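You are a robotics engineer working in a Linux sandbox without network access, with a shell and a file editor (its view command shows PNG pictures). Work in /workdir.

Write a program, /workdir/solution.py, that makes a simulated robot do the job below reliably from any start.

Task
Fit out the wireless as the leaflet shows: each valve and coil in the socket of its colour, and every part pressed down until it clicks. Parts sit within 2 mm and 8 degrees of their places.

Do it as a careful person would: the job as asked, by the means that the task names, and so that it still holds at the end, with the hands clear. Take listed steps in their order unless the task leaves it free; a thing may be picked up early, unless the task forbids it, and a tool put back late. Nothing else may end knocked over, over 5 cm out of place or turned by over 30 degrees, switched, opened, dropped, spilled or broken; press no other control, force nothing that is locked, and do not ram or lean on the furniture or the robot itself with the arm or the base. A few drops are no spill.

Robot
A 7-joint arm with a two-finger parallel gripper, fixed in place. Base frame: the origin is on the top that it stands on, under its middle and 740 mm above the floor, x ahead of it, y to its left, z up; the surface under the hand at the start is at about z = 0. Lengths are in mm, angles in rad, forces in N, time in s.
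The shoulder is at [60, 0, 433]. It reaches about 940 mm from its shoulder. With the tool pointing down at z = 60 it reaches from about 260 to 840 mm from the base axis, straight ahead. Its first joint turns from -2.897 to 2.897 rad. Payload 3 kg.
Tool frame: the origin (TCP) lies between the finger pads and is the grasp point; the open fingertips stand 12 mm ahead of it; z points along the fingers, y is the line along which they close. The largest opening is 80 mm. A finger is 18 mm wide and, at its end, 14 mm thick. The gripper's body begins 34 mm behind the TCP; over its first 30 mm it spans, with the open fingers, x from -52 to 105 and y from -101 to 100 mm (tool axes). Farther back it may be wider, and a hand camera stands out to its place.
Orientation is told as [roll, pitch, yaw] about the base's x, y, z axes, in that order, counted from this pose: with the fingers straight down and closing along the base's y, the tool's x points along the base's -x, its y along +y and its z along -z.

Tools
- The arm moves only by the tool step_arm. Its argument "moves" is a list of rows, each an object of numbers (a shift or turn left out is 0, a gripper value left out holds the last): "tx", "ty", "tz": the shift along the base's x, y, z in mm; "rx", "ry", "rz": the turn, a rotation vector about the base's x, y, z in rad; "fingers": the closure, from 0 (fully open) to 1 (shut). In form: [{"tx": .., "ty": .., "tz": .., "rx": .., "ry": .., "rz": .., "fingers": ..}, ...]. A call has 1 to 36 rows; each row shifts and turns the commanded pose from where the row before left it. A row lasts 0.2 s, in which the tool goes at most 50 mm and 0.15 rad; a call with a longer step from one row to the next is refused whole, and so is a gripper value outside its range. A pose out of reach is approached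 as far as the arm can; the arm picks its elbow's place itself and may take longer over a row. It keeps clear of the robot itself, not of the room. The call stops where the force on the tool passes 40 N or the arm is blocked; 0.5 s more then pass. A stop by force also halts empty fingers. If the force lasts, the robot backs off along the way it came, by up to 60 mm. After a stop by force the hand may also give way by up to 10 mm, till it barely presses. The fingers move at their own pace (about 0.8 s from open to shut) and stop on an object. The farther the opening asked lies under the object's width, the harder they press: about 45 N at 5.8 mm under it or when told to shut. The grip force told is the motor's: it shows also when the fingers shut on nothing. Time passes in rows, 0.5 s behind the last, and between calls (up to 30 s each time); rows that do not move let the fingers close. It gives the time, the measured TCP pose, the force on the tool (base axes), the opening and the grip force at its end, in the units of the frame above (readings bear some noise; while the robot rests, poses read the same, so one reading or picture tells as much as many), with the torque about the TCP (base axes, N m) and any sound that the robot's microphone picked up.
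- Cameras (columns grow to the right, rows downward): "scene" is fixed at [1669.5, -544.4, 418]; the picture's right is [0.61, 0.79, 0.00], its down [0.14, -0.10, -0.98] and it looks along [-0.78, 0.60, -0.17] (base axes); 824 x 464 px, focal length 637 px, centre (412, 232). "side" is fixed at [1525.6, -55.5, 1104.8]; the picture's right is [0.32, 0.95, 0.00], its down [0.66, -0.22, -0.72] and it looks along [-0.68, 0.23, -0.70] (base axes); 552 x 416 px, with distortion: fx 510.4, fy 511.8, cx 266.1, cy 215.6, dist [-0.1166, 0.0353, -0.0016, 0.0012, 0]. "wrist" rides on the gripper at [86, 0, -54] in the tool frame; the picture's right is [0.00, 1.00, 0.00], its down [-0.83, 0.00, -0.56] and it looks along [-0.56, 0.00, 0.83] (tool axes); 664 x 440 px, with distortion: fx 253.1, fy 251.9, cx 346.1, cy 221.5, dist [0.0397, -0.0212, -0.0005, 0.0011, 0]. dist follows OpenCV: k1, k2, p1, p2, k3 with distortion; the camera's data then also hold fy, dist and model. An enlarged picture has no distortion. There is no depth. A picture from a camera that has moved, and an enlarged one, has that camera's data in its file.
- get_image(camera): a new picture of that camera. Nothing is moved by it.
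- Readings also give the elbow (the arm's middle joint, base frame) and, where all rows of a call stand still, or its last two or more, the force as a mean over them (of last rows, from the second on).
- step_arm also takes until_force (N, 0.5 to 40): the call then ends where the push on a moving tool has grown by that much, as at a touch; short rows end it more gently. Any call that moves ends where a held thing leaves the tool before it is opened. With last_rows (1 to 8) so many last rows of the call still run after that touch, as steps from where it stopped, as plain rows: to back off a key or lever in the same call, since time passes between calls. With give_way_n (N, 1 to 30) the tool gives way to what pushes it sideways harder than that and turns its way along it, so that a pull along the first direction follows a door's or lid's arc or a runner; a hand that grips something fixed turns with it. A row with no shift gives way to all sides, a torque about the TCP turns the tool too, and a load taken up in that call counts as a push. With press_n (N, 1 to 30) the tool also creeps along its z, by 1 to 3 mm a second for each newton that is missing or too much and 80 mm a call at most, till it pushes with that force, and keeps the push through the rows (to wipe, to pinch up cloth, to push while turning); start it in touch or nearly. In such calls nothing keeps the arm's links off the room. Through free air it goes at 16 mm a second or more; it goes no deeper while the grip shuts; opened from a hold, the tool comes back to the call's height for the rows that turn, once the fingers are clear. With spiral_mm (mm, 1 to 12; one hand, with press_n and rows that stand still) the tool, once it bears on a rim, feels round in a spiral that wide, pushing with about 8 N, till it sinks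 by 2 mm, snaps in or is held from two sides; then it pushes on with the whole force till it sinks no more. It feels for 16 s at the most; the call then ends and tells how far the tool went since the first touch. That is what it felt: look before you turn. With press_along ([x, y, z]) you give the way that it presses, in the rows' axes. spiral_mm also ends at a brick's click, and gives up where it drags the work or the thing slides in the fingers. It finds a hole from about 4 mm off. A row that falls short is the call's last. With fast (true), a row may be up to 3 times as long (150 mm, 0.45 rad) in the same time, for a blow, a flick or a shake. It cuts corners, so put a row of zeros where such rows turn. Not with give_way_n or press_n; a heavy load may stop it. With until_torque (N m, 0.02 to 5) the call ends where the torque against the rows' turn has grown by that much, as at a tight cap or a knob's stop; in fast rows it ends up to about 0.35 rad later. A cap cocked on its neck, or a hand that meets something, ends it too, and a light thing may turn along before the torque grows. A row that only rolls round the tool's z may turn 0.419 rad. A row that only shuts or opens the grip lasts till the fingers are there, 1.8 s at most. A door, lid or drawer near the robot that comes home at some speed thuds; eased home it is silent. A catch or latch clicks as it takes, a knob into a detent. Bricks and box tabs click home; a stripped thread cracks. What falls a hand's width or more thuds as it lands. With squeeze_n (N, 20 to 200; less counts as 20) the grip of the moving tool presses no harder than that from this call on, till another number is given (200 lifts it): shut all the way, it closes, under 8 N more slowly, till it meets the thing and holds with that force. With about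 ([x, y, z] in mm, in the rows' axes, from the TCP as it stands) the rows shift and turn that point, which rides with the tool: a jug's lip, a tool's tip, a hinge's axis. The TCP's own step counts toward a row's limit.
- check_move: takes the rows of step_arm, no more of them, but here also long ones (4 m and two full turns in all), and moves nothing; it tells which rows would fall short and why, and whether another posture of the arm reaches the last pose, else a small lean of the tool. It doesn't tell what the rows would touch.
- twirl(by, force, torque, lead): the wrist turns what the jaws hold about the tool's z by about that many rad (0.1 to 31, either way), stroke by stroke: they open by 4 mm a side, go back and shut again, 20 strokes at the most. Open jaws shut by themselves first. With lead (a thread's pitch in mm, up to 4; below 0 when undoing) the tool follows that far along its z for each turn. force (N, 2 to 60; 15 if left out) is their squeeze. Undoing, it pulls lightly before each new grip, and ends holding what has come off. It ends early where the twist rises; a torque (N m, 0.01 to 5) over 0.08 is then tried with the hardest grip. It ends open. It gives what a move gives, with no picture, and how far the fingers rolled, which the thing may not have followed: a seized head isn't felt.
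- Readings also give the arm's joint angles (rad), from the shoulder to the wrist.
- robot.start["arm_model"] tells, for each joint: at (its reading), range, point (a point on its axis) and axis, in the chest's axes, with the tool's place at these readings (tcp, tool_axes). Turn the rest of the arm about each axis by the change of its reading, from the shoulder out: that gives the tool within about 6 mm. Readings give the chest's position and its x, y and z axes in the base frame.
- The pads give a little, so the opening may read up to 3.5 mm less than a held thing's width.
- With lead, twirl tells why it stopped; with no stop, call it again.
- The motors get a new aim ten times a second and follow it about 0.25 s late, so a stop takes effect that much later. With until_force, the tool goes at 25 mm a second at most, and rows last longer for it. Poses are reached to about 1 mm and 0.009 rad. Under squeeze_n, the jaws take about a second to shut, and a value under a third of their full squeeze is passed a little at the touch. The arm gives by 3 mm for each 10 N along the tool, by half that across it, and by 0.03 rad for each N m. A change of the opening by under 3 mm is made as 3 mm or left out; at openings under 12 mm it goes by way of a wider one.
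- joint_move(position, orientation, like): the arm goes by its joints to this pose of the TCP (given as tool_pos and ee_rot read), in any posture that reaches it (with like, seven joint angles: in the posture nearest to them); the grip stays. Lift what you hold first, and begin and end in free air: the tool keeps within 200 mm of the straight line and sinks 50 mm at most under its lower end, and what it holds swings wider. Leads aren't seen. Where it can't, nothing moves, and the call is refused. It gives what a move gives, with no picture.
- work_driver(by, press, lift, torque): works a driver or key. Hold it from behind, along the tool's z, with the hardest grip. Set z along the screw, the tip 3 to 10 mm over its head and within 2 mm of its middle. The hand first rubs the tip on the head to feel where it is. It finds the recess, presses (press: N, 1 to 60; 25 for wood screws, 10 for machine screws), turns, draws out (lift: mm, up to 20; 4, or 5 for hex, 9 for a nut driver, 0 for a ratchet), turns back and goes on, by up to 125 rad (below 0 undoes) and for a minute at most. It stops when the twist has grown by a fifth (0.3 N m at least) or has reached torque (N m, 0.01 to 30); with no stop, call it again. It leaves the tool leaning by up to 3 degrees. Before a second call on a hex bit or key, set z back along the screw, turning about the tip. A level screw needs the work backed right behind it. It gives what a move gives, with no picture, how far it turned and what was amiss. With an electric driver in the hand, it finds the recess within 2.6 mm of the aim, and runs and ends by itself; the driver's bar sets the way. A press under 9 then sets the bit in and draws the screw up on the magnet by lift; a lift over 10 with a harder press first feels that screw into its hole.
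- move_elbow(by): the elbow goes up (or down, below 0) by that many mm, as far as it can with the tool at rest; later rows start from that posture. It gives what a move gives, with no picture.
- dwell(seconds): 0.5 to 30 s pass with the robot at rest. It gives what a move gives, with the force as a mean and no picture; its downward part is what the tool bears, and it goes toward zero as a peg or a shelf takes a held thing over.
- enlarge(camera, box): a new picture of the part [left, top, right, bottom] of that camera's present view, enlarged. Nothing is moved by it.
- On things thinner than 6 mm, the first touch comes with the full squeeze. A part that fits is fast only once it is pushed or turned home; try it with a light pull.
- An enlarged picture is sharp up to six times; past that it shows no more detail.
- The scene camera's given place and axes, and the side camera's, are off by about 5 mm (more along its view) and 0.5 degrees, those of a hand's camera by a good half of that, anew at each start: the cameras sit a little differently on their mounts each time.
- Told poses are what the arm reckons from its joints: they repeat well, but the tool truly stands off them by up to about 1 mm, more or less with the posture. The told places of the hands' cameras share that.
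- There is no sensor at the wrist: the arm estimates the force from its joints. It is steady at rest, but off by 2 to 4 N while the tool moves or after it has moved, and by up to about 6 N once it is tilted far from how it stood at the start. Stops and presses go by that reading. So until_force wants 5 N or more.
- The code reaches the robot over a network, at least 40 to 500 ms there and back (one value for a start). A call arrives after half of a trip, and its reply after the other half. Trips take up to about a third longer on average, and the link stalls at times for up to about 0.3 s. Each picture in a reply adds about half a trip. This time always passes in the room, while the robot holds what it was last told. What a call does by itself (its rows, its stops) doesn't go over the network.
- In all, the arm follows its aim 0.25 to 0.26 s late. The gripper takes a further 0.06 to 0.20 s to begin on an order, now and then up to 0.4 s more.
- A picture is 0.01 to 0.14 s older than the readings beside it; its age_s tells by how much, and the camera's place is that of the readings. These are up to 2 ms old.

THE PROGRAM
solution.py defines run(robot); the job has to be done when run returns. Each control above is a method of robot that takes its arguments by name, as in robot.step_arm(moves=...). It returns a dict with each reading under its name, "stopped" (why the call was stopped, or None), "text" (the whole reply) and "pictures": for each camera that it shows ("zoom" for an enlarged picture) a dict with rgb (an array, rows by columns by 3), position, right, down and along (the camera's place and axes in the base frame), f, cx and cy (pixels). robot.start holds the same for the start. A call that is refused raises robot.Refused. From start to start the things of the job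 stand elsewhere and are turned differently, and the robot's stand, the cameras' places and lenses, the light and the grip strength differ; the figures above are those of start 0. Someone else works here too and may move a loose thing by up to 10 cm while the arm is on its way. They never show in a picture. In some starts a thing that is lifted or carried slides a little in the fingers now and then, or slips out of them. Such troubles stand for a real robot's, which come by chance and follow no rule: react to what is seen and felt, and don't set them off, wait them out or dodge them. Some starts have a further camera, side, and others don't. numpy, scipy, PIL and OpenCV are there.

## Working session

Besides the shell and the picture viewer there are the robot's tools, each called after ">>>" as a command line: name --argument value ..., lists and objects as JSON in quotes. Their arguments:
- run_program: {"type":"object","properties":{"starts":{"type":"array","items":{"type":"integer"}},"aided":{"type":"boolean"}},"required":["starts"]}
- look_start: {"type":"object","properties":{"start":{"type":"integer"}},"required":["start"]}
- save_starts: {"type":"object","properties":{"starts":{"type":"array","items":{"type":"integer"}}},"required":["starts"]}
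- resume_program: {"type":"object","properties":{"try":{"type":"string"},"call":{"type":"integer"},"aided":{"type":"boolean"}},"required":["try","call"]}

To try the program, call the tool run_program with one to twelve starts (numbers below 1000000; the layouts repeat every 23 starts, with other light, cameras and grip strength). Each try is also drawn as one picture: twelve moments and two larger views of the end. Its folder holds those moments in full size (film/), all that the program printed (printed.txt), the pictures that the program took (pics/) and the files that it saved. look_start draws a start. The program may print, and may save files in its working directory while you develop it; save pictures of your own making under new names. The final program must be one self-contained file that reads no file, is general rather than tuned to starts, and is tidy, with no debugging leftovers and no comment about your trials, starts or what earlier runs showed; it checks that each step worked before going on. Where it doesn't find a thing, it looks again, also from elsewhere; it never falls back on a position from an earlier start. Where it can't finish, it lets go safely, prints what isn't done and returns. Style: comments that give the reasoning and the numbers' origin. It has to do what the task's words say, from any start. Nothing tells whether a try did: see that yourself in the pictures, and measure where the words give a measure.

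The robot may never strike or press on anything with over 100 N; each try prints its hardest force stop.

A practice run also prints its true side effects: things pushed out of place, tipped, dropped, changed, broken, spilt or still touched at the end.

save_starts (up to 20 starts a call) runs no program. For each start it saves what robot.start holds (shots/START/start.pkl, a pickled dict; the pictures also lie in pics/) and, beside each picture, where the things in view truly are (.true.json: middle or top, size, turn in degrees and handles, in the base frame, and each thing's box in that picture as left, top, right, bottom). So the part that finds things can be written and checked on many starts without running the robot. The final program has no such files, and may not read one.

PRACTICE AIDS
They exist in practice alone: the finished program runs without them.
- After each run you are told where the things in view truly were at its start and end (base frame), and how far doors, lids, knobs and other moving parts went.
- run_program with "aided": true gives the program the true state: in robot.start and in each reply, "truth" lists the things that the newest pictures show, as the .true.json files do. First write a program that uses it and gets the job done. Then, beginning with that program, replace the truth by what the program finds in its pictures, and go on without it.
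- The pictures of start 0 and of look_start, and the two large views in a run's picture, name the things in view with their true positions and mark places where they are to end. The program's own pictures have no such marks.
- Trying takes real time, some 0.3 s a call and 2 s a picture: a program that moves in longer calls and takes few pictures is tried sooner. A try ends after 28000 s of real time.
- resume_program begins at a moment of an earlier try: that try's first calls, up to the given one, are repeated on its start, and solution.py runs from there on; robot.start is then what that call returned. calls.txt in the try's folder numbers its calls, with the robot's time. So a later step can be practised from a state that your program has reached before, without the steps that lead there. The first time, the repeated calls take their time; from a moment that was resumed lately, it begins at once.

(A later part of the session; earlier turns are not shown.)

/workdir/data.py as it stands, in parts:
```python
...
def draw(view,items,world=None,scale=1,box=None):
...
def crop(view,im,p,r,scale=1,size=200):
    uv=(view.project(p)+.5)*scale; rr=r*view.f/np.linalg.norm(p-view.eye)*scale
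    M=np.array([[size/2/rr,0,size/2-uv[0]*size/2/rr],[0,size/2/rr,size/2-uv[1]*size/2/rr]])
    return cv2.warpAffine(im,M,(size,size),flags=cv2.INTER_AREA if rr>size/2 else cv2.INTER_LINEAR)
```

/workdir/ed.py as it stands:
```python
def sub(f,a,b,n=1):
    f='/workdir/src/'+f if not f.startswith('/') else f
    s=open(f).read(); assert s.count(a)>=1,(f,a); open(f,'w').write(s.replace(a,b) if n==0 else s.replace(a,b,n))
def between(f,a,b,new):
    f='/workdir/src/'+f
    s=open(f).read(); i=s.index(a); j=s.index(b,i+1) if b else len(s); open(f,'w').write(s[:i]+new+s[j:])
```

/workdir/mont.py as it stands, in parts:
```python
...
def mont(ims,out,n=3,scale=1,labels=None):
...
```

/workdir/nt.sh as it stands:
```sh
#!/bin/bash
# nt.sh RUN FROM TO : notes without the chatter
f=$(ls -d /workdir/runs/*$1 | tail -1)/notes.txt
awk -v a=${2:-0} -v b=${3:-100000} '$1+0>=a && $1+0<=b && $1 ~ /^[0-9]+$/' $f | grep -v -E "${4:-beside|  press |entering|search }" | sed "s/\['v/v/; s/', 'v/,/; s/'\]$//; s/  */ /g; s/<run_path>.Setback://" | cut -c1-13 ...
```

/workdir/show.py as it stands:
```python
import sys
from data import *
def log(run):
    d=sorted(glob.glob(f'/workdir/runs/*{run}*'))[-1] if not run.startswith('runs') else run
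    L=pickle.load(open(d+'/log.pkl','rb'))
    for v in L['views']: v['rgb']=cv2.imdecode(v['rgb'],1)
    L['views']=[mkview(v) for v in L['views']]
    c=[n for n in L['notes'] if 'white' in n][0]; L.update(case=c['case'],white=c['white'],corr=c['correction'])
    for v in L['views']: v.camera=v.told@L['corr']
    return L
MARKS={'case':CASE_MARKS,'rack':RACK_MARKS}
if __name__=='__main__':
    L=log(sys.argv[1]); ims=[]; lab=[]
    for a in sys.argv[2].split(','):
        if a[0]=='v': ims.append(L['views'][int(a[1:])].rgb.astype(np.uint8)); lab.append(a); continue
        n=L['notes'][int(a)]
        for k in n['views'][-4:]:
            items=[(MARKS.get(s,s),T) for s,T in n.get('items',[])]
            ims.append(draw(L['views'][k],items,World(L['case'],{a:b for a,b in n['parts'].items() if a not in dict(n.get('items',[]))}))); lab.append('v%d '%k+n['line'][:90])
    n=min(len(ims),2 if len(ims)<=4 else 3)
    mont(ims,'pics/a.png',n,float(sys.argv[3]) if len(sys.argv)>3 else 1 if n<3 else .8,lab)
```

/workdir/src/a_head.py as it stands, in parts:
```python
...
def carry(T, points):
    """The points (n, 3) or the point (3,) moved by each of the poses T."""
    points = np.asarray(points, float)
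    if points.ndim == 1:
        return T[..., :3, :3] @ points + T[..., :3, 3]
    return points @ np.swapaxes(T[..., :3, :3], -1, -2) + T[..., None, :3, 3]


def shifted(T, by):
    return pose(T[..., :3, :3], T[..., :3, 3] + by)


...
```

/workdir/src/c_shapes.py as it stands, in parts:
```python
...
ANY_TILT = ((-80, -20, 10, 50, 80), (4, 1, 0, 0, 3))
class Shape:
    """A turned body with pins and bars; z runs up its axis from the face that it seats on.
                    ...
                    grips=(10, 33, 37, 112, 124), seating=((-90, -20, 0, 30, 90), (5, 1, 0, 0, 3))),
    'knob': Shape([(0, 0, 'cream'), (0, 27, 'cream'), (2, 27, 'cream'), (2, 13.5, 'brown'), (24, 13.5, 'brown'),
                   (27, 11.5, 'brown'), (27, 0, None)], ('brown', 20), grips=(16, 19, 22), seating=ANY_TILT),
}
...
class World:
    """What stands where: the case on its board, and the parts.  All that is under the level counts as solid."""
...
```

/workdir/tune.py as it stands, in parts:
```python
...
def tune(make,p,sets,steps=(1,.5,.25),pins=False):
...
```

```bash
cd /workdir; for r in 014_start2 014_start10 014_start1; do echo $r; ./nt.sh $r 0 2000 "beside|entering|search |at grip|gripped|seat costs|  press " | grep -E " in | check |SETBACK|park|push" | cut -c1-100; done
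```

```text
014_start2
28 t119 in grey valve (0, 0, 0) [-0.47 0.29] False 
35 t128 check grey valve 0.57 2.03 1.29 [-0.14 -0.27 -0.07] v17
49 t200 in can (0, 0, 0) [-0.77 0.09] False 
54 t207 check can 0.37 0.98 8.57 [-0.35 -1.35 -0.64] v26
70 t270 in gold valve (0, 0, 0) [-0.02 0.69] False 
77 t279 check gold valve 0.50 2.03 1.95 [ 0.06 -0.86 0.17] v35
95 t325 in red valve (0, 0, 0) [-0.09 -0.48] False 
103 t334 check red valve 0.52 2.31 7.20 [-0.52 0.24 -0.37] v44
112 t371 park aerial [ 80. -105. 24.] [0. 0. 1.] 
117 t394 in aerial (0, 0, 0) [-0.35 -0.41] True 
133 t440 in aerial (0, 0, 0) [0.79 0.38] False 
140 t450 check aerial 0.43 1.33 20.60 [ 0.32 0.17 -0.48] v61
152 t484 park green coil [-220.37 -248.29 18.71] [ 0.87 -0.5 0. ] 
171 t542 in green coil (0, 0, 0) [ 0.11 -0.35] False 
176 t550 check green coil 0.54 2.57 11.35 [ 0.56 0.34 -0.05] v77
192 t611 in blue coil (0, 0, 0) [-0.23 -0.4 ] False 
199 t620 check blue coil 0.58 2.81 1.08 [-0.13 0.05 0.04] v86
204 t643 !! SETBACK  the knob is not where it was 
209 t668 !! SETBACK  the knob is not where it was 
213 t706 !! SETBACK  a move was refused (it found no way there; nothing moved) 
244 t831 !! SETBACK  the knob does not go in 
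246 t832 park knob [-200. -260. 0.] [0. 0. 1.] 
260 t883 in knob (0, 0, 0) [-0.9 -0.45] False 
266 t890 check knob 0.44 1.13 17.79 [ 1.06 -0.87 1.75] v115
267 t903 check red valve 0.32 -0.03 35.13 [ 0.28 -0.05 1.89] v116,117
268 t903 check can 0.27 1.78 42.03 [0.6 0.08 0.68] v116,117
269 t903 check gold valve 0.37 0.12 34.94 [0.58 0.05 2.65] v116,117
270 t903 check blue coil 0.24 1.50 39.09 [0.54 0.14 0.7 ] v116,117
271 t903 check green coil 0.22 1.15 39.06 [-0.14 0.18 -1.65] v116,117
272 t903 check knob 0.39 1.98 43.99 [-0.47 0.08 6.04] v116,117
273 t903 !! SETBACK  the knob stands off its seat 
280 t928 !! SETBACK  something holds down the knob 
287 t954 !! SETBACK  something holds down the knob 
294 t984 !! SETBACK  something holds down the knob 
301 t1017 !! SETBACK  something holds down the knob 
014_start10
34 t134 in grey valve (0, 1.2, 0) [0.24 0.86] False 
42 t143 check grey valve 0.61 2.03 5.20 [-0.35 1.32 -0.24] v17
58 t205 in can (0, 0, 0) [0.57 0.28] True 
62 t211 check can 0.57 0.46 4.85 [2.27 1.82 0.14] v26
85 t280 in gold valve (1.3, 0, 0) [1.55 0.65] False 
93 t290 check gold valve 0.61 2.57 3.25 [0.04 0.22 0.34] v35
110 t356 in red valve (0, 0, 0) [0.58 0.78] False 
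119 t367 check red valve 0.54 2.33 3.76 [-1.04 0.04 -0.08] v44
134 t419 in aerial (0, 0, 0) [-0.06 0. ] False 
140 t427 check aerial 0.55 2.27 14.71 [-0.3 0.94 -1.06] v53
143 t441 !! SETBACK  the green coil is not where it was 
156 t498 park green coil [-160. -105. 24.] [0. 0. 1.] 
162 t520 in green coil (0, 0, 0) [-0.54 0.24] True 
185 t582 in green coil (0, 1.2, 0) [0.37 1.05] False 
191 t590 check green coil 0.63 2.43 7.50 [-0.81 0.61 -0.21] v76
209 t652 in blue coil (1.3, 0, 0) [0.34 0.7 ] False 
214 t659 check blue coil 0.69 0.61 0.46 [-1. 0.23 -0.03] v85
229 t715 in knob (1.3, 0, 0) [0.83 0.54] True 
233 t721 check knob 0.43 1.48 17.51 [-0.05 -1. 1.81] v94
234 t734 check aerial 0.43 1.91 42.25 [ 0.34 -0.45 -0.34] v95,96
235 t734 check green coil 0.31 1.43 39.12 [-0.24 -0.78 -0.89] v95,96
236 t734 check knob 0.63 2.03 44.00 [ 0.16 -0.51 2.24] v95,96
237 t734 check gold valve 0.52 -0.19 29.30 [ 0.54 -0.33 0.15] v95,96
238 t734 check blue coil 0.36 1.52 39.16 [ 0.16 -0.69 -0.81] v95,96
239 t734 check can 0.63 1.77 42.31 [-0.02 -0.41 -1.2 ] v95,96
240 t734 check red valve 0.44 -0.11 34.53 [ 0.66 -0.76 0.5 ] v95,96
014_start1
15 t88 push knob [-174.04 125.4 28.54] [-21.22 -40.81 0. ] 
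16 t95 !! SETBACK  no free way for the arm 
23 t127 !! SETBACK  the knob is not where it was 
32 t171 push knob [-180.07 114.61 37.78] [-19.46 -41.68 0. ] 
33 t198 pushed 46.30 [ 1.6 1.6 -0.1] 
39 t222 !! SETBACK  the knob is not where it was 
45 t251 push can [-162.06 -64.9 36.02] [-18.85 164.93 0. ] 
46 t269 pushed 130.29 [ 0.3 -2.2 0.1] 
56 t329 push green coil [-46.47 -66.17 32.72] [-82.46 24.43 0. ] 
57 t371 pushed 86.43 [1.9 0.1 0.5] 
63 t389 push gold valve [-77.2 -37.43 31.79] [186. 1.23 0. ] 
64 t414 pushed 129.61 [-1.1 0.2 -0.1] 
70 t430 push gold valve [ 45.53 -36.95 31.53] [46. -0.02 0. ] 
71 t452 pushed 46.21 [-1.6 0.2 1.3] 
82 t488 park knob [-350. -310. 0.] [0. 0. 1.] 
83 t493 !! SETBACK  a move was refused (it found no way there; nothing moved) 
85 t493 park knob [-225. -310. 0.] [0. 0. 1.] 
107 t559 in grey valve (0, 0, 0) [ 0.06 -0.3 ] False 
115 t567 check grey valve 0.61 1.96 2.83 [ 0.6 -0.23 -0.08] v58
136 t640 in can (0, 1.2, 0) [0.3 0.73] False 
141 t646 check can 0.55 0.77 10.02 [-0.15 -0.01 -0.09] v67
154 t685 park gold valve [ -80. -105. 24.] [0. 0. 1.] 
155 t696 !! SETBACK <run_path>.Dropped: the gold valve left the fingers 
161 t725 push gold valve [-71.17 -70.22 32.46] [185.28 16.32 0. ] 
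162 t755 pushed 130.55 [-2.3 -0.5 0.1] 
179 t797 park aerial [ -0. -105. 24.] [0. 0. 1.] 
184 t814 in aerial (0, 0, 0) [-0.19 -0.2 ] True 
199 t848 park gold valve [-382.35 -340.8 19. ] [-0.5 0.87 0. ] 
219 t920 in gold valve (1.3, 0, 0) [ 1.77 -0.47] False 
225 t927 check gold valve 0.48 1.85 5.53 [-0.99 -0.8 0.29] v104
242 t973 in red valve (0, 0, 0) [ 0.66 -0.03] False 
249 t981 check red valve 0.45 2.44 6.01 [-2.09 -0.65 -0.68] v113
266 t1024 in aerial (1.3, 0, 0) [1.23 0.11] False 
271 t1030 check aerial 0.47 1.18 14.25 [ 0.02 -0.65 -0.28] v122
281 t1071 park green coil [ -49.92 -236.5 18.83] [-0. -1. 0.] 
299 t1132 in green coil (0, 0, 0) [0.2 0.62] False 
304 t1138 check green coil 0.61 2.38 5.53 [0.09 0.21 0.19] v138
320 t1196 in blue coil (0, 0, 0) [-0.59 0.1 ] False 
327 t1204 check blue coil 0.61 1.87 10.34 [-0.34 -0.47 -0.06] v147
342 t1243 in knob (1.3, 0, 0) [1.13 0.08] False 
348 t1250 check knob 0.43 0.97 17.86 [ 0.51 -1.47 1.71] v156
349 t1262 check red valve 0.38 0.15 35.10 [0.35 0.04 1.15] v157,158
350 t1262 check gold valve 0.47 0.22 34.97 [ 0.67 -0.19 2.2 ] v157,158
351 t1262 check knob 0.52 1.94 44.01 [-0.07 -0.05 4.14] v157,158
352 t1262 !! SETBACK  the knob stands off its seat 
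359 t1286 !! SETBACK  something holds down the knob 
366 t1312 !! SETBACK  something holds down the knob 
379 t1357 in knob (0, 0, 0) [0.96 0.53] False 
385 t1364 check knob 0.59 -1.31 0.76 [ 0. -1.67 -0.09] v173
386 t1378 check red valve 0.40 0.09 35.11 [ 0.43 -0.6 1.13] v174,175
387 t1378 check gold valve 0.49 0.20 34.96 [ 0.73 -0.51 2.15] v174,175
388 t1378 check knob 0.53 1.96 44.00 [-0.22 -0.84 3.86] v174,175
389 t1378 check green coil 0.30 1.00 39.08 [-0.45 -0.29 -1.32] v174,175
390 t1378 check aerial 0.31 1.92 42.10 [ 0.41 -0.89 -0.47] v174,175
391 t1378 check blue coil 0.25 1.46 39.13 [ 0.11 0.37 -0.58] v174,175
392 t1378 check can 0.40 1.81 42.28 [ 0.3 -0.09 -0.33] v174,175
```

```bash
cd /workdir; python show.py 014_start2 220,222,254,266 0.62; cat tune.py | head -50
```

```text
from show import *
np.set_printoptions(suppress=True,precision=2,linewidth=160)
def tune(make,p,sets,steps=(1,.5,.25),pins=False):
    p=dict(p); Ts=[s[1] for s in sets]
    def ev(p):
        sh=make(**p); out=[fit_edges(sh,T,V,w,(4,2.5,1.5,1),pins=pins) for (V,_,w),T in zip(sets,Ts)]
        return np.mean([o[1] for o in out]),[o[0] for o in out]
    best,Ts=ev(p); best,Ts=ev(p)
    for st in steps:
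        for rep in range(3):
            ch=False
            for k in p:
                for sg in (1,-1):
                    q=dict(p); q[k]+=sg*st; s,T2=ev(q)
                    if s>best+1e-3: best,Ts,p,ch=s,T2,q,True; break
            print(st,round(best,3),p,flush=True)
            if not ch: break
    return p,Ts
if __name__=='__main__':
    L=log('010_start10'); world=World(L['case'])
    sets=[([L['views'][k] for k in vs],L['notes'][n]['items'][0][1],world) for n,vs in ((102,(33,34)),(110,(36,37,38)),(118,(39,40,41)),(133,(45,46,47)))]
    def make(mx,my,top,ax,ay,az,c,h):
        return Shape([(0, 0, 'brown'), (0, 16, 'brown'), (h, 16, 'brown'), (h, 0, None)], ('brown', 10), TWO_PINS,
                    bars=[((-mx, -my, h), (mx, my, top)), ((-ax, -ay, c - az), (ax, ay, c + az))])
    p,Ts=tune(make,dict(mx=4,my=4,top=135,ax=45,ay=4,az=4,c=90,h=20),sets,(1,.5))
    V=sets[1][0]; T=Ts[1]
    mont([crop(v,draw(v,[(make(**p),fit_edges(make(**p),T,[v],world,(3,2,1),(1,1,1,.002,.002,.002),pins=False)[0])],world,3),carry(T,(0,0,65)),85,3,800) for v in V[1:]],'pics/a.png',2)
```

View /workdir/pics/a.png

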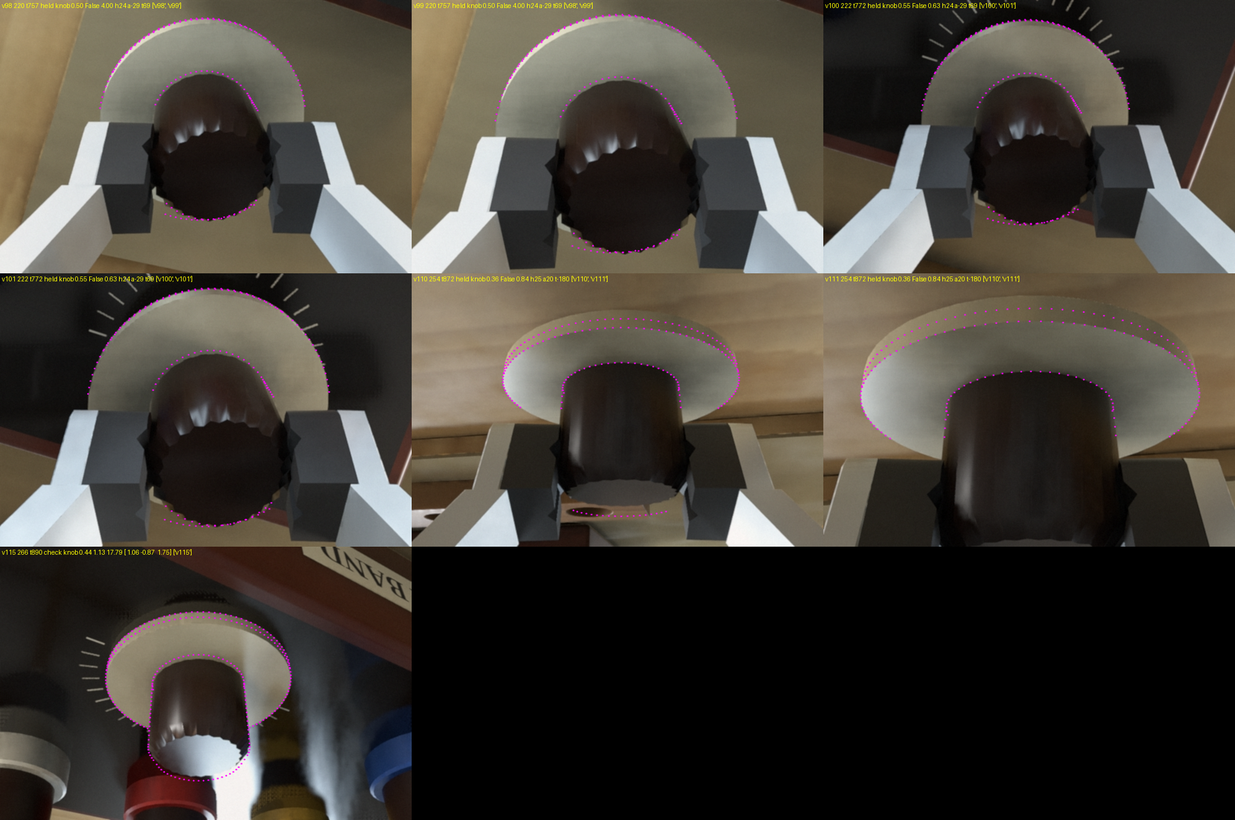

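```bash
cd /workdir; cat > t20.py <<'E'
from tune import *
sets=[]
for r in ('014_start2','014_start10','014_start1'):
    L=log(r); W=World(L['case'])
    ns=[n for n in L['notes'] if (' inspect knob' in n['line'] or ' held knob' in n['line'] or ' check knob' in n['line']) and 'items' in n]
    for n in ns[:9]:
        if 'check' in n['line'] and len(n['views'])>1: continue
        T=n['items'][0][1]
        sets.append(([L['views'][k] for k in n['views']],shifted(T,-2*T[:3,2]),World(L['case'],{a:b for a,b in n['parts'].items() if a!='knob'})))
print(len(sets))
def make(R,t,r0,r1,h1,r2,H):
    return Shape([(0, 0, 'cream'), (0, R, 'cream'), (t, R, 'cream'), (t, r0, 'brown'), (h1, r1, 'brown'),(H, r2, 'brown'), (H, 0, None)], ('brown', 20))
p,Ts=tune(make,dict(R=27,t=4,r0=13.5,r1=13.5,h1=24.5,r2=12,H=27),sets[::2],(.5,.25))
print(np.array([T[2,3] for T in Ts]))
ims=[]
for (V,_,w),T in list(zip(sets[::2],Ts))[:8]:
    v=V[0]; ims.append(crop(v,draw(v,[(make(**p),T)],w,2),carry(T,(0,0,13)),36,2,380))
mont(ims,'pics/a.png',4)
E
time python t20.py
```

```text
17
0.5 0.549 {'R': 27.5, 't': 4, 'r0': 13.5, 'r1': 14.0, 'h1': 24.0, 'r2': 11.5, 'H': 27.5}
0.5 0.623 {'R': 27.5, 't': 4, 'r0': 13.5, 'r1': 13.5, 'h1': 24.5, 'r2': 11.0, 'H': 27.5}
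0.5 0.637 {'R': 27.5, 't': 4, 'r0': 13.5, 'r1': 14.0, 'h1': 24.0, 'r2': 11.0, 'H': 27.5}
0.25 0.637 {'R': 27.5, 't': 4, 'r0': 13.5, 'r1': 14.0, 'h1': 24.0, 'r2': 11.0, 'H': 27.5}
[  7.28   7.27  89.58 116.04  -3.34  33.72  66.38  33.72  66.38]
real	0m20.124s
user	0m19.316s
sys	0m0.981s
```

View /workdir/pics/a.png

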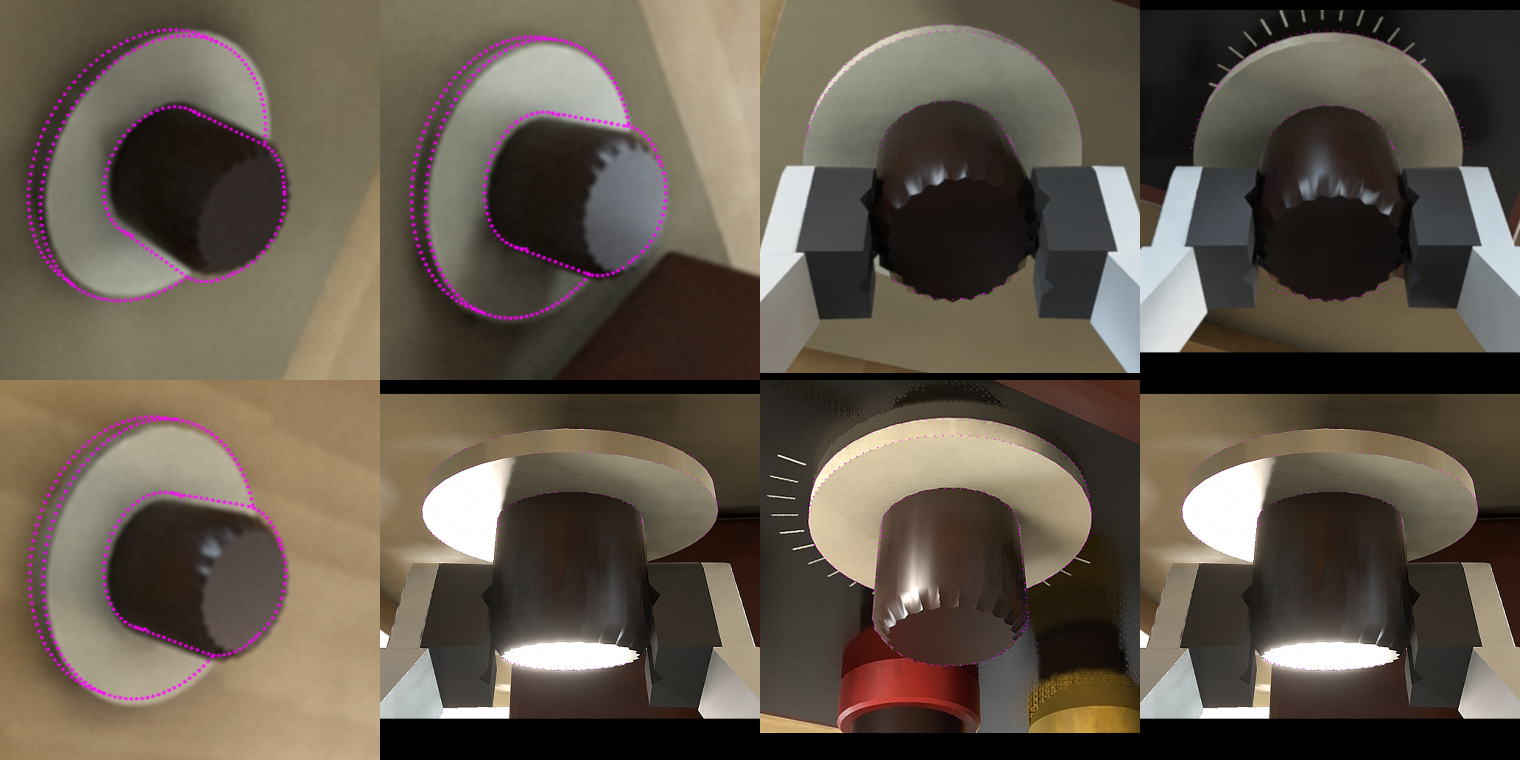

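```bash
cd /workdir; sed -i "s#glob.glob(f'/workdir/runs/\*{run}\*'))\[-1\]#glob.glob(f'/workdir/runs/*{run}'))[-1]#" show.py; cat > t20.py <<'E'
from tune import *
sets=[]
for r in ('014_start2','014_start10','014_start1'):
    L=log(r); W=World(L['case'])
    ns=[n for n in L['notes'] if (' inspect knob' in n['line'] or ' held knob' in n['line'] or ' check knob' in n['line']) and 'items' in n]
    for n in ns:
        if 'check' in n['line'] and len(n['views'])>1: continue
        T=n['items'][0][1]
        sets.append(([L['views'][k] for k in n['views']],shifted(T,-1.5*T[:3,2]),World(L['case'],{a:b for a,b in n['parts'].items() if a!='knob'}),n['line']))
print(len(sets)); lines=[s[3] for s in sets]; sets=[s[:3] for s in sets]
def make(t,r0,r1,h1,r2,R=27,H=27):
    return Shape([(0, 0, 'cream'), (0, R, 'cream'), (t, R, 'cream'), (t, r0, 'brown'), (h1, r1, 'brown'),(H, r2, 'brown'), (H, 0, None)], ('brown', 20))
p,Ts=tune(make,dict(t=4,r0=13.5,r1=13.5,h1=24,r2=11.5),sets,(.5,.25))
for l,T in zip(lines,Ts): print(l[:30],'%.1f %.1f'%(T[2,3],np.degrees(np.arccos(min(1,T[2,2])))))
ims=[]
for (V,_,w),T in list(zip(sets,Ts))[::3][:8]:
    v=V[0]; ims.append(crop(v,draw(v,[(make(**p),T)],w,1),carry(T,(0,0,13)),36,1,380))
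mont(ims,'pics/a.png',4)
E
time python t20.py
```

```text
37
0.5 0.574 {'t': 4, 'r0': 13.5, 'r1': 13.5, 'h1': 24.5, 'r2': 11.0}
0.5 0.578 {'t': 4, 'r0': 13.5, 'r1': 13.5, 'h1': 24.0, 'r2': 11.0}
0.5 0.58 {'t': 4, 'r0': 13.5, 'r1': 13.5, 'h1': 23.5, 'r2': 11.0}
0.25 0.604 {'t': 4, 'r0': 13.25, 'r1': 13.75, 'h1': 23.5, 'r2': 11.0}
0.25 0.604 {'t': 4, 'r0': 13.25, 'r1': 13.75, 'h1': 23.5, 'r2': 11.0}
201 t633 inspect knob 1.90 39. 9.9 0.4
206 t655 inspect knob 1.23 40. 10.2 0.4
211 t686 inspect knob 1.24 40. 9.9 0.4
215 t728 inspect knob 1.81 34. 9.6 0.3
220 t757 held knob 0.50 False  93.4 7.8
222 t772 held knob 0.55 False  98.7 2.1
245 t832 held knob 0.47 False  118.1 4.2
247 t841 held knob 0.43 False  24.1 2.5
249 t858 inspect knob 2.09 40. -0.6 0.4
254 t872 held knob 0.36 False  24.2 0.2
256 t877 held knob 0.48 False  97.5 0.1
266 t890 check knob 0.44 1.13  68.7 11.2
275 t912 inspect knob 1.16 39. 68.5 0.2
282 t936 inspect knob 0.97 39. 68.5 0.2
289 t963 inspect knob 1.11 38. 68.6 0.2
296 t993 inspect knob 1.16 39. 68.5 0.1
216 t672 inspect knob 1.76 38. 9.4 0.2
221 t688 held knob 0.51 False  34.5 0.1
223 t704 held knob 0.52 False  97.4 0.3
233 t721 check knob 0.43 1.48  67.9 0.2
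13 t88 inspect knob 0.85 39.11 9.7 0.2
22 t127 inspect knob 0.94 13.9 21.5 70.7
30 t171 inspect knob 0.92 36.1 37.5 58.0
73 t462 inspect knob 1.70 38.0 9.8 0.1
80 t488 held knob 0.54 False 3 123.5 6.4
84 t493 held knob 0.44 False 3 97.1 16.8
86 t504 held knob 0.53 False 1 23.1 3.0
329 t1214 inspect knob 1.65 40 -0.4 0.2
334 t1225 held knob 0.34 False 24.6 0.2
336 t1233 held knob 0.53 False 97.8 0.1
348 t1250 check knob 0.43 0.97 68.0 0.1
354 t1270 inspect knob 1.72 38 68.9 0.1
361 t1294 inspect knob 1.15 38 68.6 0.1
368 t1321 inspect knob 1.18 38 69.7 0.1
373 t1343 held knob 0.71 False 141.9 0.1
375 t1348 held knob 0.72 False 98.9 0.0
385 t1364 check knob 0.59 -1.3 65.7 4.1
real	1m9.091s
user	1m7.864s
sys	0m1.319s
```

View /workdir/pics/a.png

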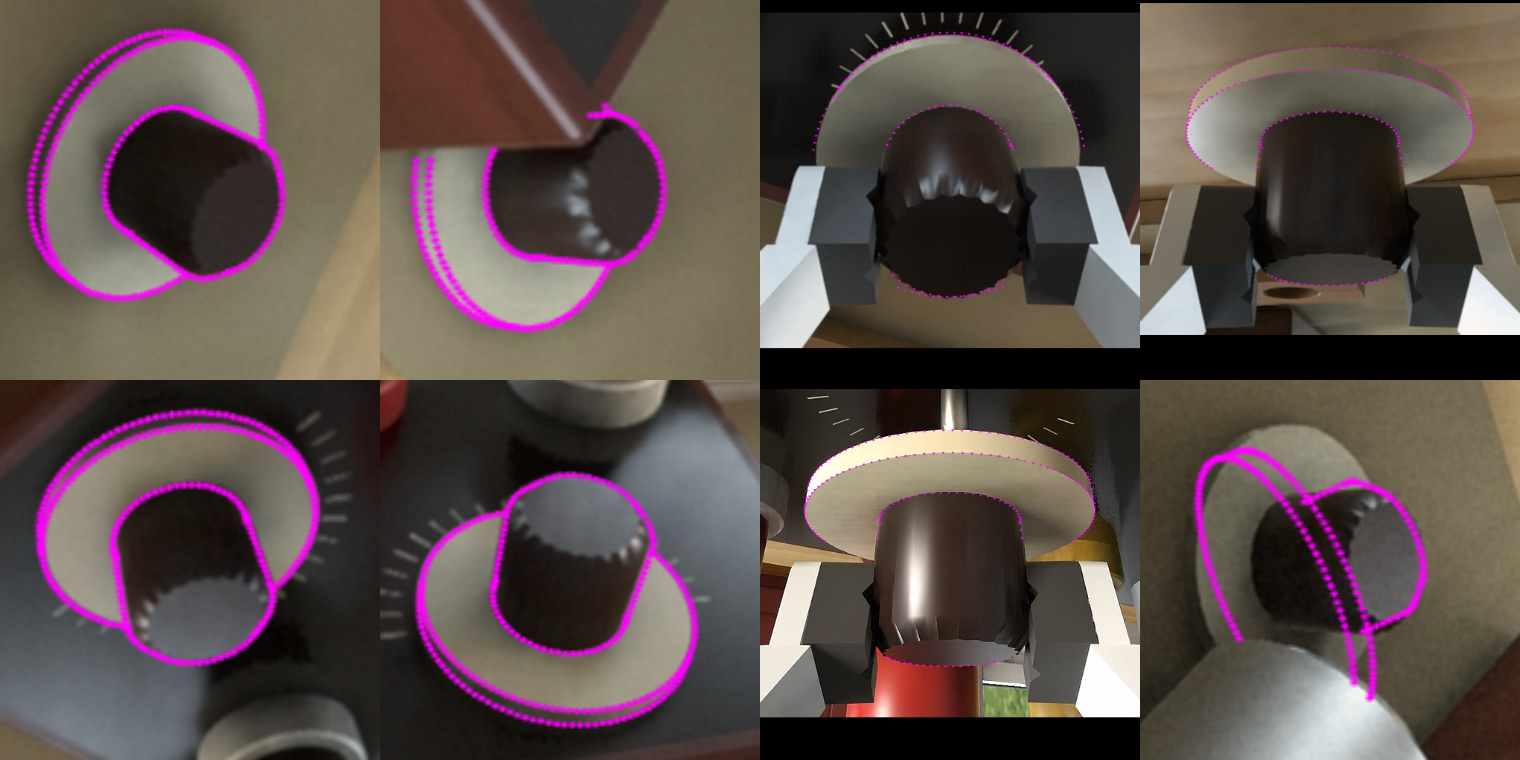

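```bash
cd /workdir; python - <<'E'
from ed import *
sub('c_shapes.py',"""[(0, 0, 'cream'), (0, 27, 'cream'), (2, 27, 'cream'), (2, 13.5, 'brown'), (24, 13.5, 'brown'),
                   (27, 11.5, 'brown'), (27, 0, None)], ('brown', 20), grips=(16, 19, 22), seating=ANY_TILT),""",
"""[(0, 0, 'cream'), (0, 27, 'cream'), (4, 27, 'cream'), (4, 13.3, 'brown'), (23.5, 13.7, 'brown'),
                   (27, 11, 'brown'), (27, 0, None)], ('brown', 20), grips=(14, 17, 20),
                  seating=((-40, -10, 10, 50, 80), (6, 2, 0, 0, 3))),""")
E
./nt.sh 014_start1 0 90 "beside|entering|  spin|at grip|gripped|seat costs" | cut -c1-100; python show.py 014_start1 13,22,30 0.5
```

```text
0 t14 case [430.63 -74.57 -0.33] 23 
1 t32 search red valve 1.86 80.34 0.43 v7,8
2 t32 search blue coil 2.25 122.49 0.45 v7,8
3 t32 search green coil 2.22 113.21 0.44 v7,8
4 t32 search gold valve 2.27 110.92 0.46 v7,8
5 t32 search can 2.35 168.72 0.38 v7,8
6 t32 search grey valve 2.16 99.65 0.48 v7,8
7 t32 search knob 1.58 66.58 0.55 v7,8
8 t32 search aerial 1.65 62.09 0.43 v7,8
9 t32 == next grey valve ['can', 'gold valve', 'green coil', 'knob'] 
10 t78 inspect can 2.16 67.25 0.58 1.04 v9,10
13 t88 inspect knob 0.85 39.11 0.27 12.77 v11,12
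15 t88 push knob [-174.04 125.4 28.54] [-21.22 -40.81 0. ] 
16 t95 !! SETBACK  no free way for the arm 
17 t98 == next grey valve ['can', 'gold valve', 'green coil', 'knob'] 
18 t112 inspect can 2.26 66.53 0.57 2.10 v13,14
22 t127 inspect knob 0.94 13.93 0.13 23.22 v15,16
23 t127 !! SETBACK  the knob is not where it was 
24 t142 search knob 1.93 22.55 0.65 v19,20
25 t142 == next grey valve ['can', 'gold valve', 'green coil', 'knob'] 
26 t159 inspect can 2.25 71.08 0.60 0.43 v21,22
30 t171 inspect knob 0.92 36.17 0.26 39.15 v23,24
32 t171 push knob [-180.07 114.61 37.78] [-19.46 -41.68 0. ] 
33 t198 pushed 46.30 [ 1.6 1.6 -0.1] 
34 t200 == next grey valve ['can', 'gold valve', 'green coil'] 
35 t222 inspect can 2.28 74.53 0.60 3.29 v25,26
39 t222 !! SETBACK  the knob is not where it was 
40 t237 search knob 2.05 17.93 0.67 v29,30
41 t237 == next grey valve ['can', 'gold valve', 'green coil'] 
42 t251 inspect can 2.29 72.53 0.61 0.17 v31,32
45 t251 push can [-162.06 -64.9 36.02] [-18.85 164.93 0. ] 
46 t269 pushed 130.29 [ 0.3 -2.2 0.1] 
47 t271 == next grey valve ['gold valve', 'green coil', 'knob'] 
48 t291 inspect gold valve 1.57 36.98 0.55 0.75 v33,34
52 t329 inspect green coil 2.02 40.68 0.62 0.27 v35,36
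56 t329 push green coil [-46.47 -66.17 32.72] [-82.46 24.43 0. ] 
57 t371 pushed 86.43 [1.9 0.1 0.5] 
58 t373 == next grey valve ['gold valve', 'knob'] 
59 t389 inspect gold valve 1.55 38.50 0.55 0.58 v37,38
63 t389 push gold valve [-77.2 -37.43 31.79] [186. 1.23 0. ] 
64 t414 pushed 129.61 [-1.1 0.2 -0.1] 
65 t416 == next grey valve ['gold valve', 'knob'] 
66 t430 inspect gold valve 1.82 41.86 0.57 1.68 v39,40
70 t430 push gold valve [ 45.53 -36.95 31.53] [46. -0.02 0. ] 
71 t452 pushed 46.21 [-1.6 0.2 1.3] 
72 t454 == next grey valve ['knob'] 
73 t462 inspect knob 1.70 38.08 0.58 2.52 v41,42
76 t462 grip knob 7.17 h24 a-20 t110 27.00 
77 t479 before knob 47.00 0.70 2.03 21.15 [-0.57 0.46 -0.81] 1.75 v43
80 t488 held knob 0.54 False 3.39 h22 a-29 t110 v44,45
82 t488 park knob [-350. -310. 0.] [0. 0. 1.] 
83 t493 !! SETBACK  a move was refused (it found no way there; nothing moved) 
84 t493 held knob 0.44 False 3.75 h26 a-28 t110 v46,47
85 t493 park knob [-225. -310. 0.] [0. 0. 1.] 
86 t504 held knob 0.53 False 1.18 h27 a-30 t110 v48,49
87 t512 == next grey valve [] 
88 t522 inspect grey valve 2.01 33.14 0.58 3.39 v50,51
```

View /workdir/pics/a.png

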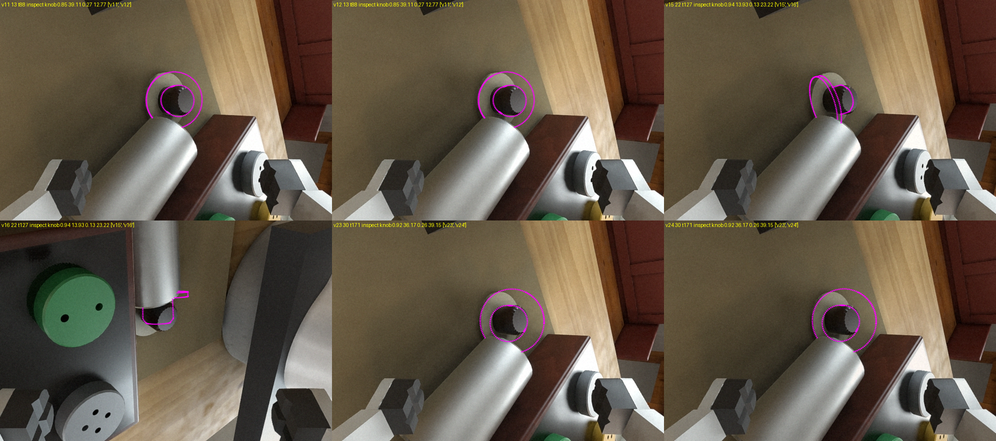

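```bash
cd /workdir; grep -n -i -B2 -A1 "refus" runs/014_start2/calls.txt runs/014_start1/calls.txt | cut -c1-330 | head -20; head -5 runs/014_start2/calls.txt | cut -c1-300; python show.py 014_start2 203,206,208,211 0.5
```

```text
1 1.5 s joint_move
2 1.8 s enlarge
3 4.0 s joint_move
4 4.2 s enlarge
5 6.2 s joint_move
```

View /workdir/pics/a.png

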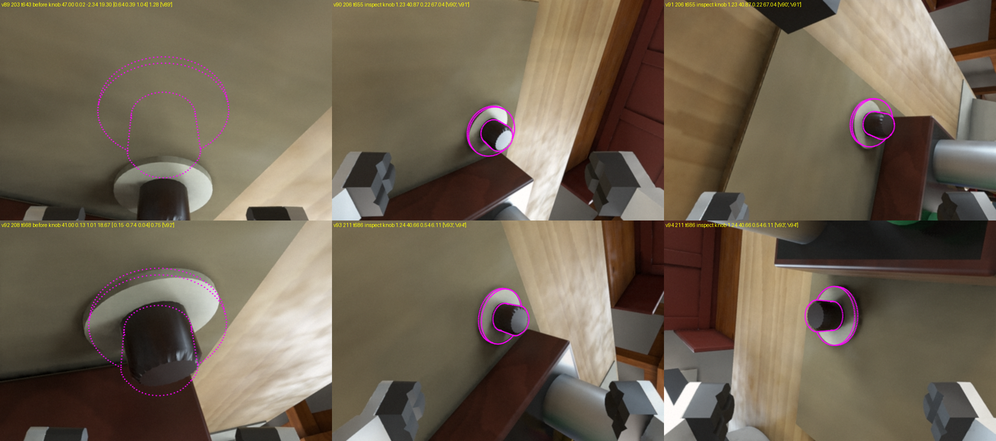

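```bash
cd /workdir; for r in 014_start2 014_start10 014_start1; do grep -E "  spin" runs/$r/notes.txt | awk '{printf "%s:%s/%s>%s/%s  ",substr($4,1,4),$6,int($7),$9,int($10)} END{print ""}'; done; for r in 014_start2 014_start10 014_start1; do grep -E "  press |pressed" runs/$r/notes.txt | tr -d '[]' | awk '/  press/{if($9>m)m=$9} /pressed/{printf "%s:%s(%d) ",$4,($6=="True"||$5=="True")?"ok":"NO",m; m=0} END{print ""}'; done; grep gripped runs/014*/notes.txt | awk '{print $NF}' | sort -n | sed -n '1p;$p'; ./nt.sh 014_start1 142 222 "beside|entering|  spin|at grip|gripped|seat costs|  press" | cut -c1-100
```

```text
grey:5/4>5/4  grey:0/18>0/18  grey:0/19>0/42  gold:8/14>8/14  gold:-1/7>-1/15  gold:1/20>0/48  red:14/33>14/33  red:0/39>0/73  gree:1/24>1/24  gree:0/24>0/33  gree:0/22>0/57  gree:0/25>0/25  gree:1/12>1/19  gree:0/17>0/39  blue:6/24>6/24  blue:-1/5>-1/13  blue:0/27>0/41  
grey:2/22>2/22  grey:0/11>0/19  grey:0/28>0/50  gold:12/14>12/14  gold:0/11>0/19  gold:0/37>0/64  red:9/16>9/16  red:1/31>1/39  red:0/27>0/80  gree:5/23>5/23  gree:0/9>0/18  gree:0/25>0/46  gree:0/16>0/25  gree:1/12>0/38  blue:9/28>9/28  blue:1/14>1/22  blue:0/20>0/44  
gold:-4/29>-4/29  gree:-9/18>-9/18  gold:0/18>0/48  gold:1/12>1/12  grey:3/23>3/23  grey:0/6>0/14  grey:2/31>2/25  gold:0/11>0/11  gold:10/44>10/37  gold:-3/40>-3/40  gold:-1/32>0/74  gold:0/2>0/10  gold:0/5>0/17  gold:-10/29>-10/29  gold:-1/7>-1/14  gold:0/22>0/37  red:4/32>4/32  red:1/5>0/14  red:-1/20>-1/37  gree:-6/11>-6/11  gree:5/24>5/24  gree:-1/8>0/16  gree:0/19>0/36  blue:3/23>3/23  blue:-1/3>0/12  blue:0/8>0/23  
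grey:ok(17) can:ok(17) gold:ok(15) red:ok(17) aerial:ok(16) green:ok(22) blue:ok(17) knob:ok(22) 
grey:ok(19) can:ok(5) gold:ok(19) red:ok(17) aerial:ok(19) green:ok(29) blue:ok(17) knob:ok(5) 
grey:ok(21) can:ok(22) gold:ok(17) red:ok(19) aerial:ok(14) green:ok(17) blue:ok(26) knob:ok(21) knob:ok(28) 
29.10
35.70
142 t648 == next gold valve [] 
143 t660 inspect gold valve 1.79 39.01 0.52 1.48 v68,69
148 t660 grip gold valve 12.09 h47 a-90 t-70 38.00 
149 t675 before gold valve 44.00 0.64 2.24 19.66 [ 0.18 -0.21 -0.47] 0.74 v70
152 t685 held gold valve 0.62 False 0.85 h48 a-90 t-70 v71,72
154 t685 park gold valve [ -80. -105. 24.] [0. 0. 1.] 
155 t696 !! SETBACK <run_path>.Dropped: the gold valve left the fingers 
156 t710 search gold valve 2.19 96.71 0.42 v75,76
157 t710 == next gold valve [] 
158 t725 inspect gold valve 1.93 40.08 0.55 2.06 v77,78
161 t725 push gold valve [-71.17 -70.22 32.46] [185.28 16.32 0. ] 
162 t755 pushed 130.55 [-2.3 -0.5 0.1] 
163 t757 == next gold valve [] 
164 t772 inspect gold valve 1.98 39.98 0.58 18.03 v79,80
169 t779 inspect aerial 1.48 48.22 0.45 0.77 v81,82
173 t779 grip aerial 1.34 h114 a-0 t90 7.60 
174 t789 before aerial 27.60 0.46 0.59 20.66 [ 0.41 0.15 -0.47] 0.66 v83
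177 t797 held aerial 0.48 False 0.39 h114 a-0 t89 v84,85
179 t797 park aerial [ -0. -105. 24.] [0. 0. 1.] 
180 t809 held aerial 0.43 False 0.74 h114 a-0 t90 v86,87
181 t809 sight 0.37 [-0.85 -0.43 0.25] v88
183 t814 touched [ 0.08 -0.27 -1.21] [0.3 0.4 5.6] 
184 t814 in aerial (0, 0, 0) [-0.19 -0.2 ] True 
185 t818 == next gold valve [] 
186 t827 inspect gold valve 2.02 41.63 0.56 0.86 v89,90
192 t827 grip gold valve 19.83 h7 a-110 t-110 32.00 
193 t840 before gold valve 38.00 0.47 2.42 22.48 [-0.43 -0.2 0.15] 0.82 v91
197 t848 held gold valve 0.52 True 1.42 h9 a-110 t-108 v92,93
199 t848 park gold valve [-382.35 -340.8 19. ] [-0.5 0.87 0. ] 
201 t858 held gold valve 0.48 True 0.82 h8 a-111 t-109 v94,95
202 t864 == next gold valve [] 
203 t877 inspect gold valve 1.57 39.33 0.55 11.41 v96,97
205 t877 grip gold valve 1.38 h44 a40 t100 38.00 
206 t891 before gold valve 58.00 0.51 2.36 22.54 [ 0.03 -0.97 -0.71] 1.30 v98
210 t898 held gold valve 0.57 True 1.68 h44 a41 t102 v99,100
213 t911 held gold valve 0.54 True 1.24 h44 a41 t101 v101,102
214 t911 sight 0.57 [-0.16 -0.51 -0.2 ] v103
216 t916 touched [-0.2 -0.44 10.79] [1.8 1.1 2.4] 
218 t920 touched [-0.56 0.36 5.21] [ 2.5 0. -1.5] 
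219 t920 in gold valve (1.3, 0, 0) [ 1.77 -0.47] False 
```

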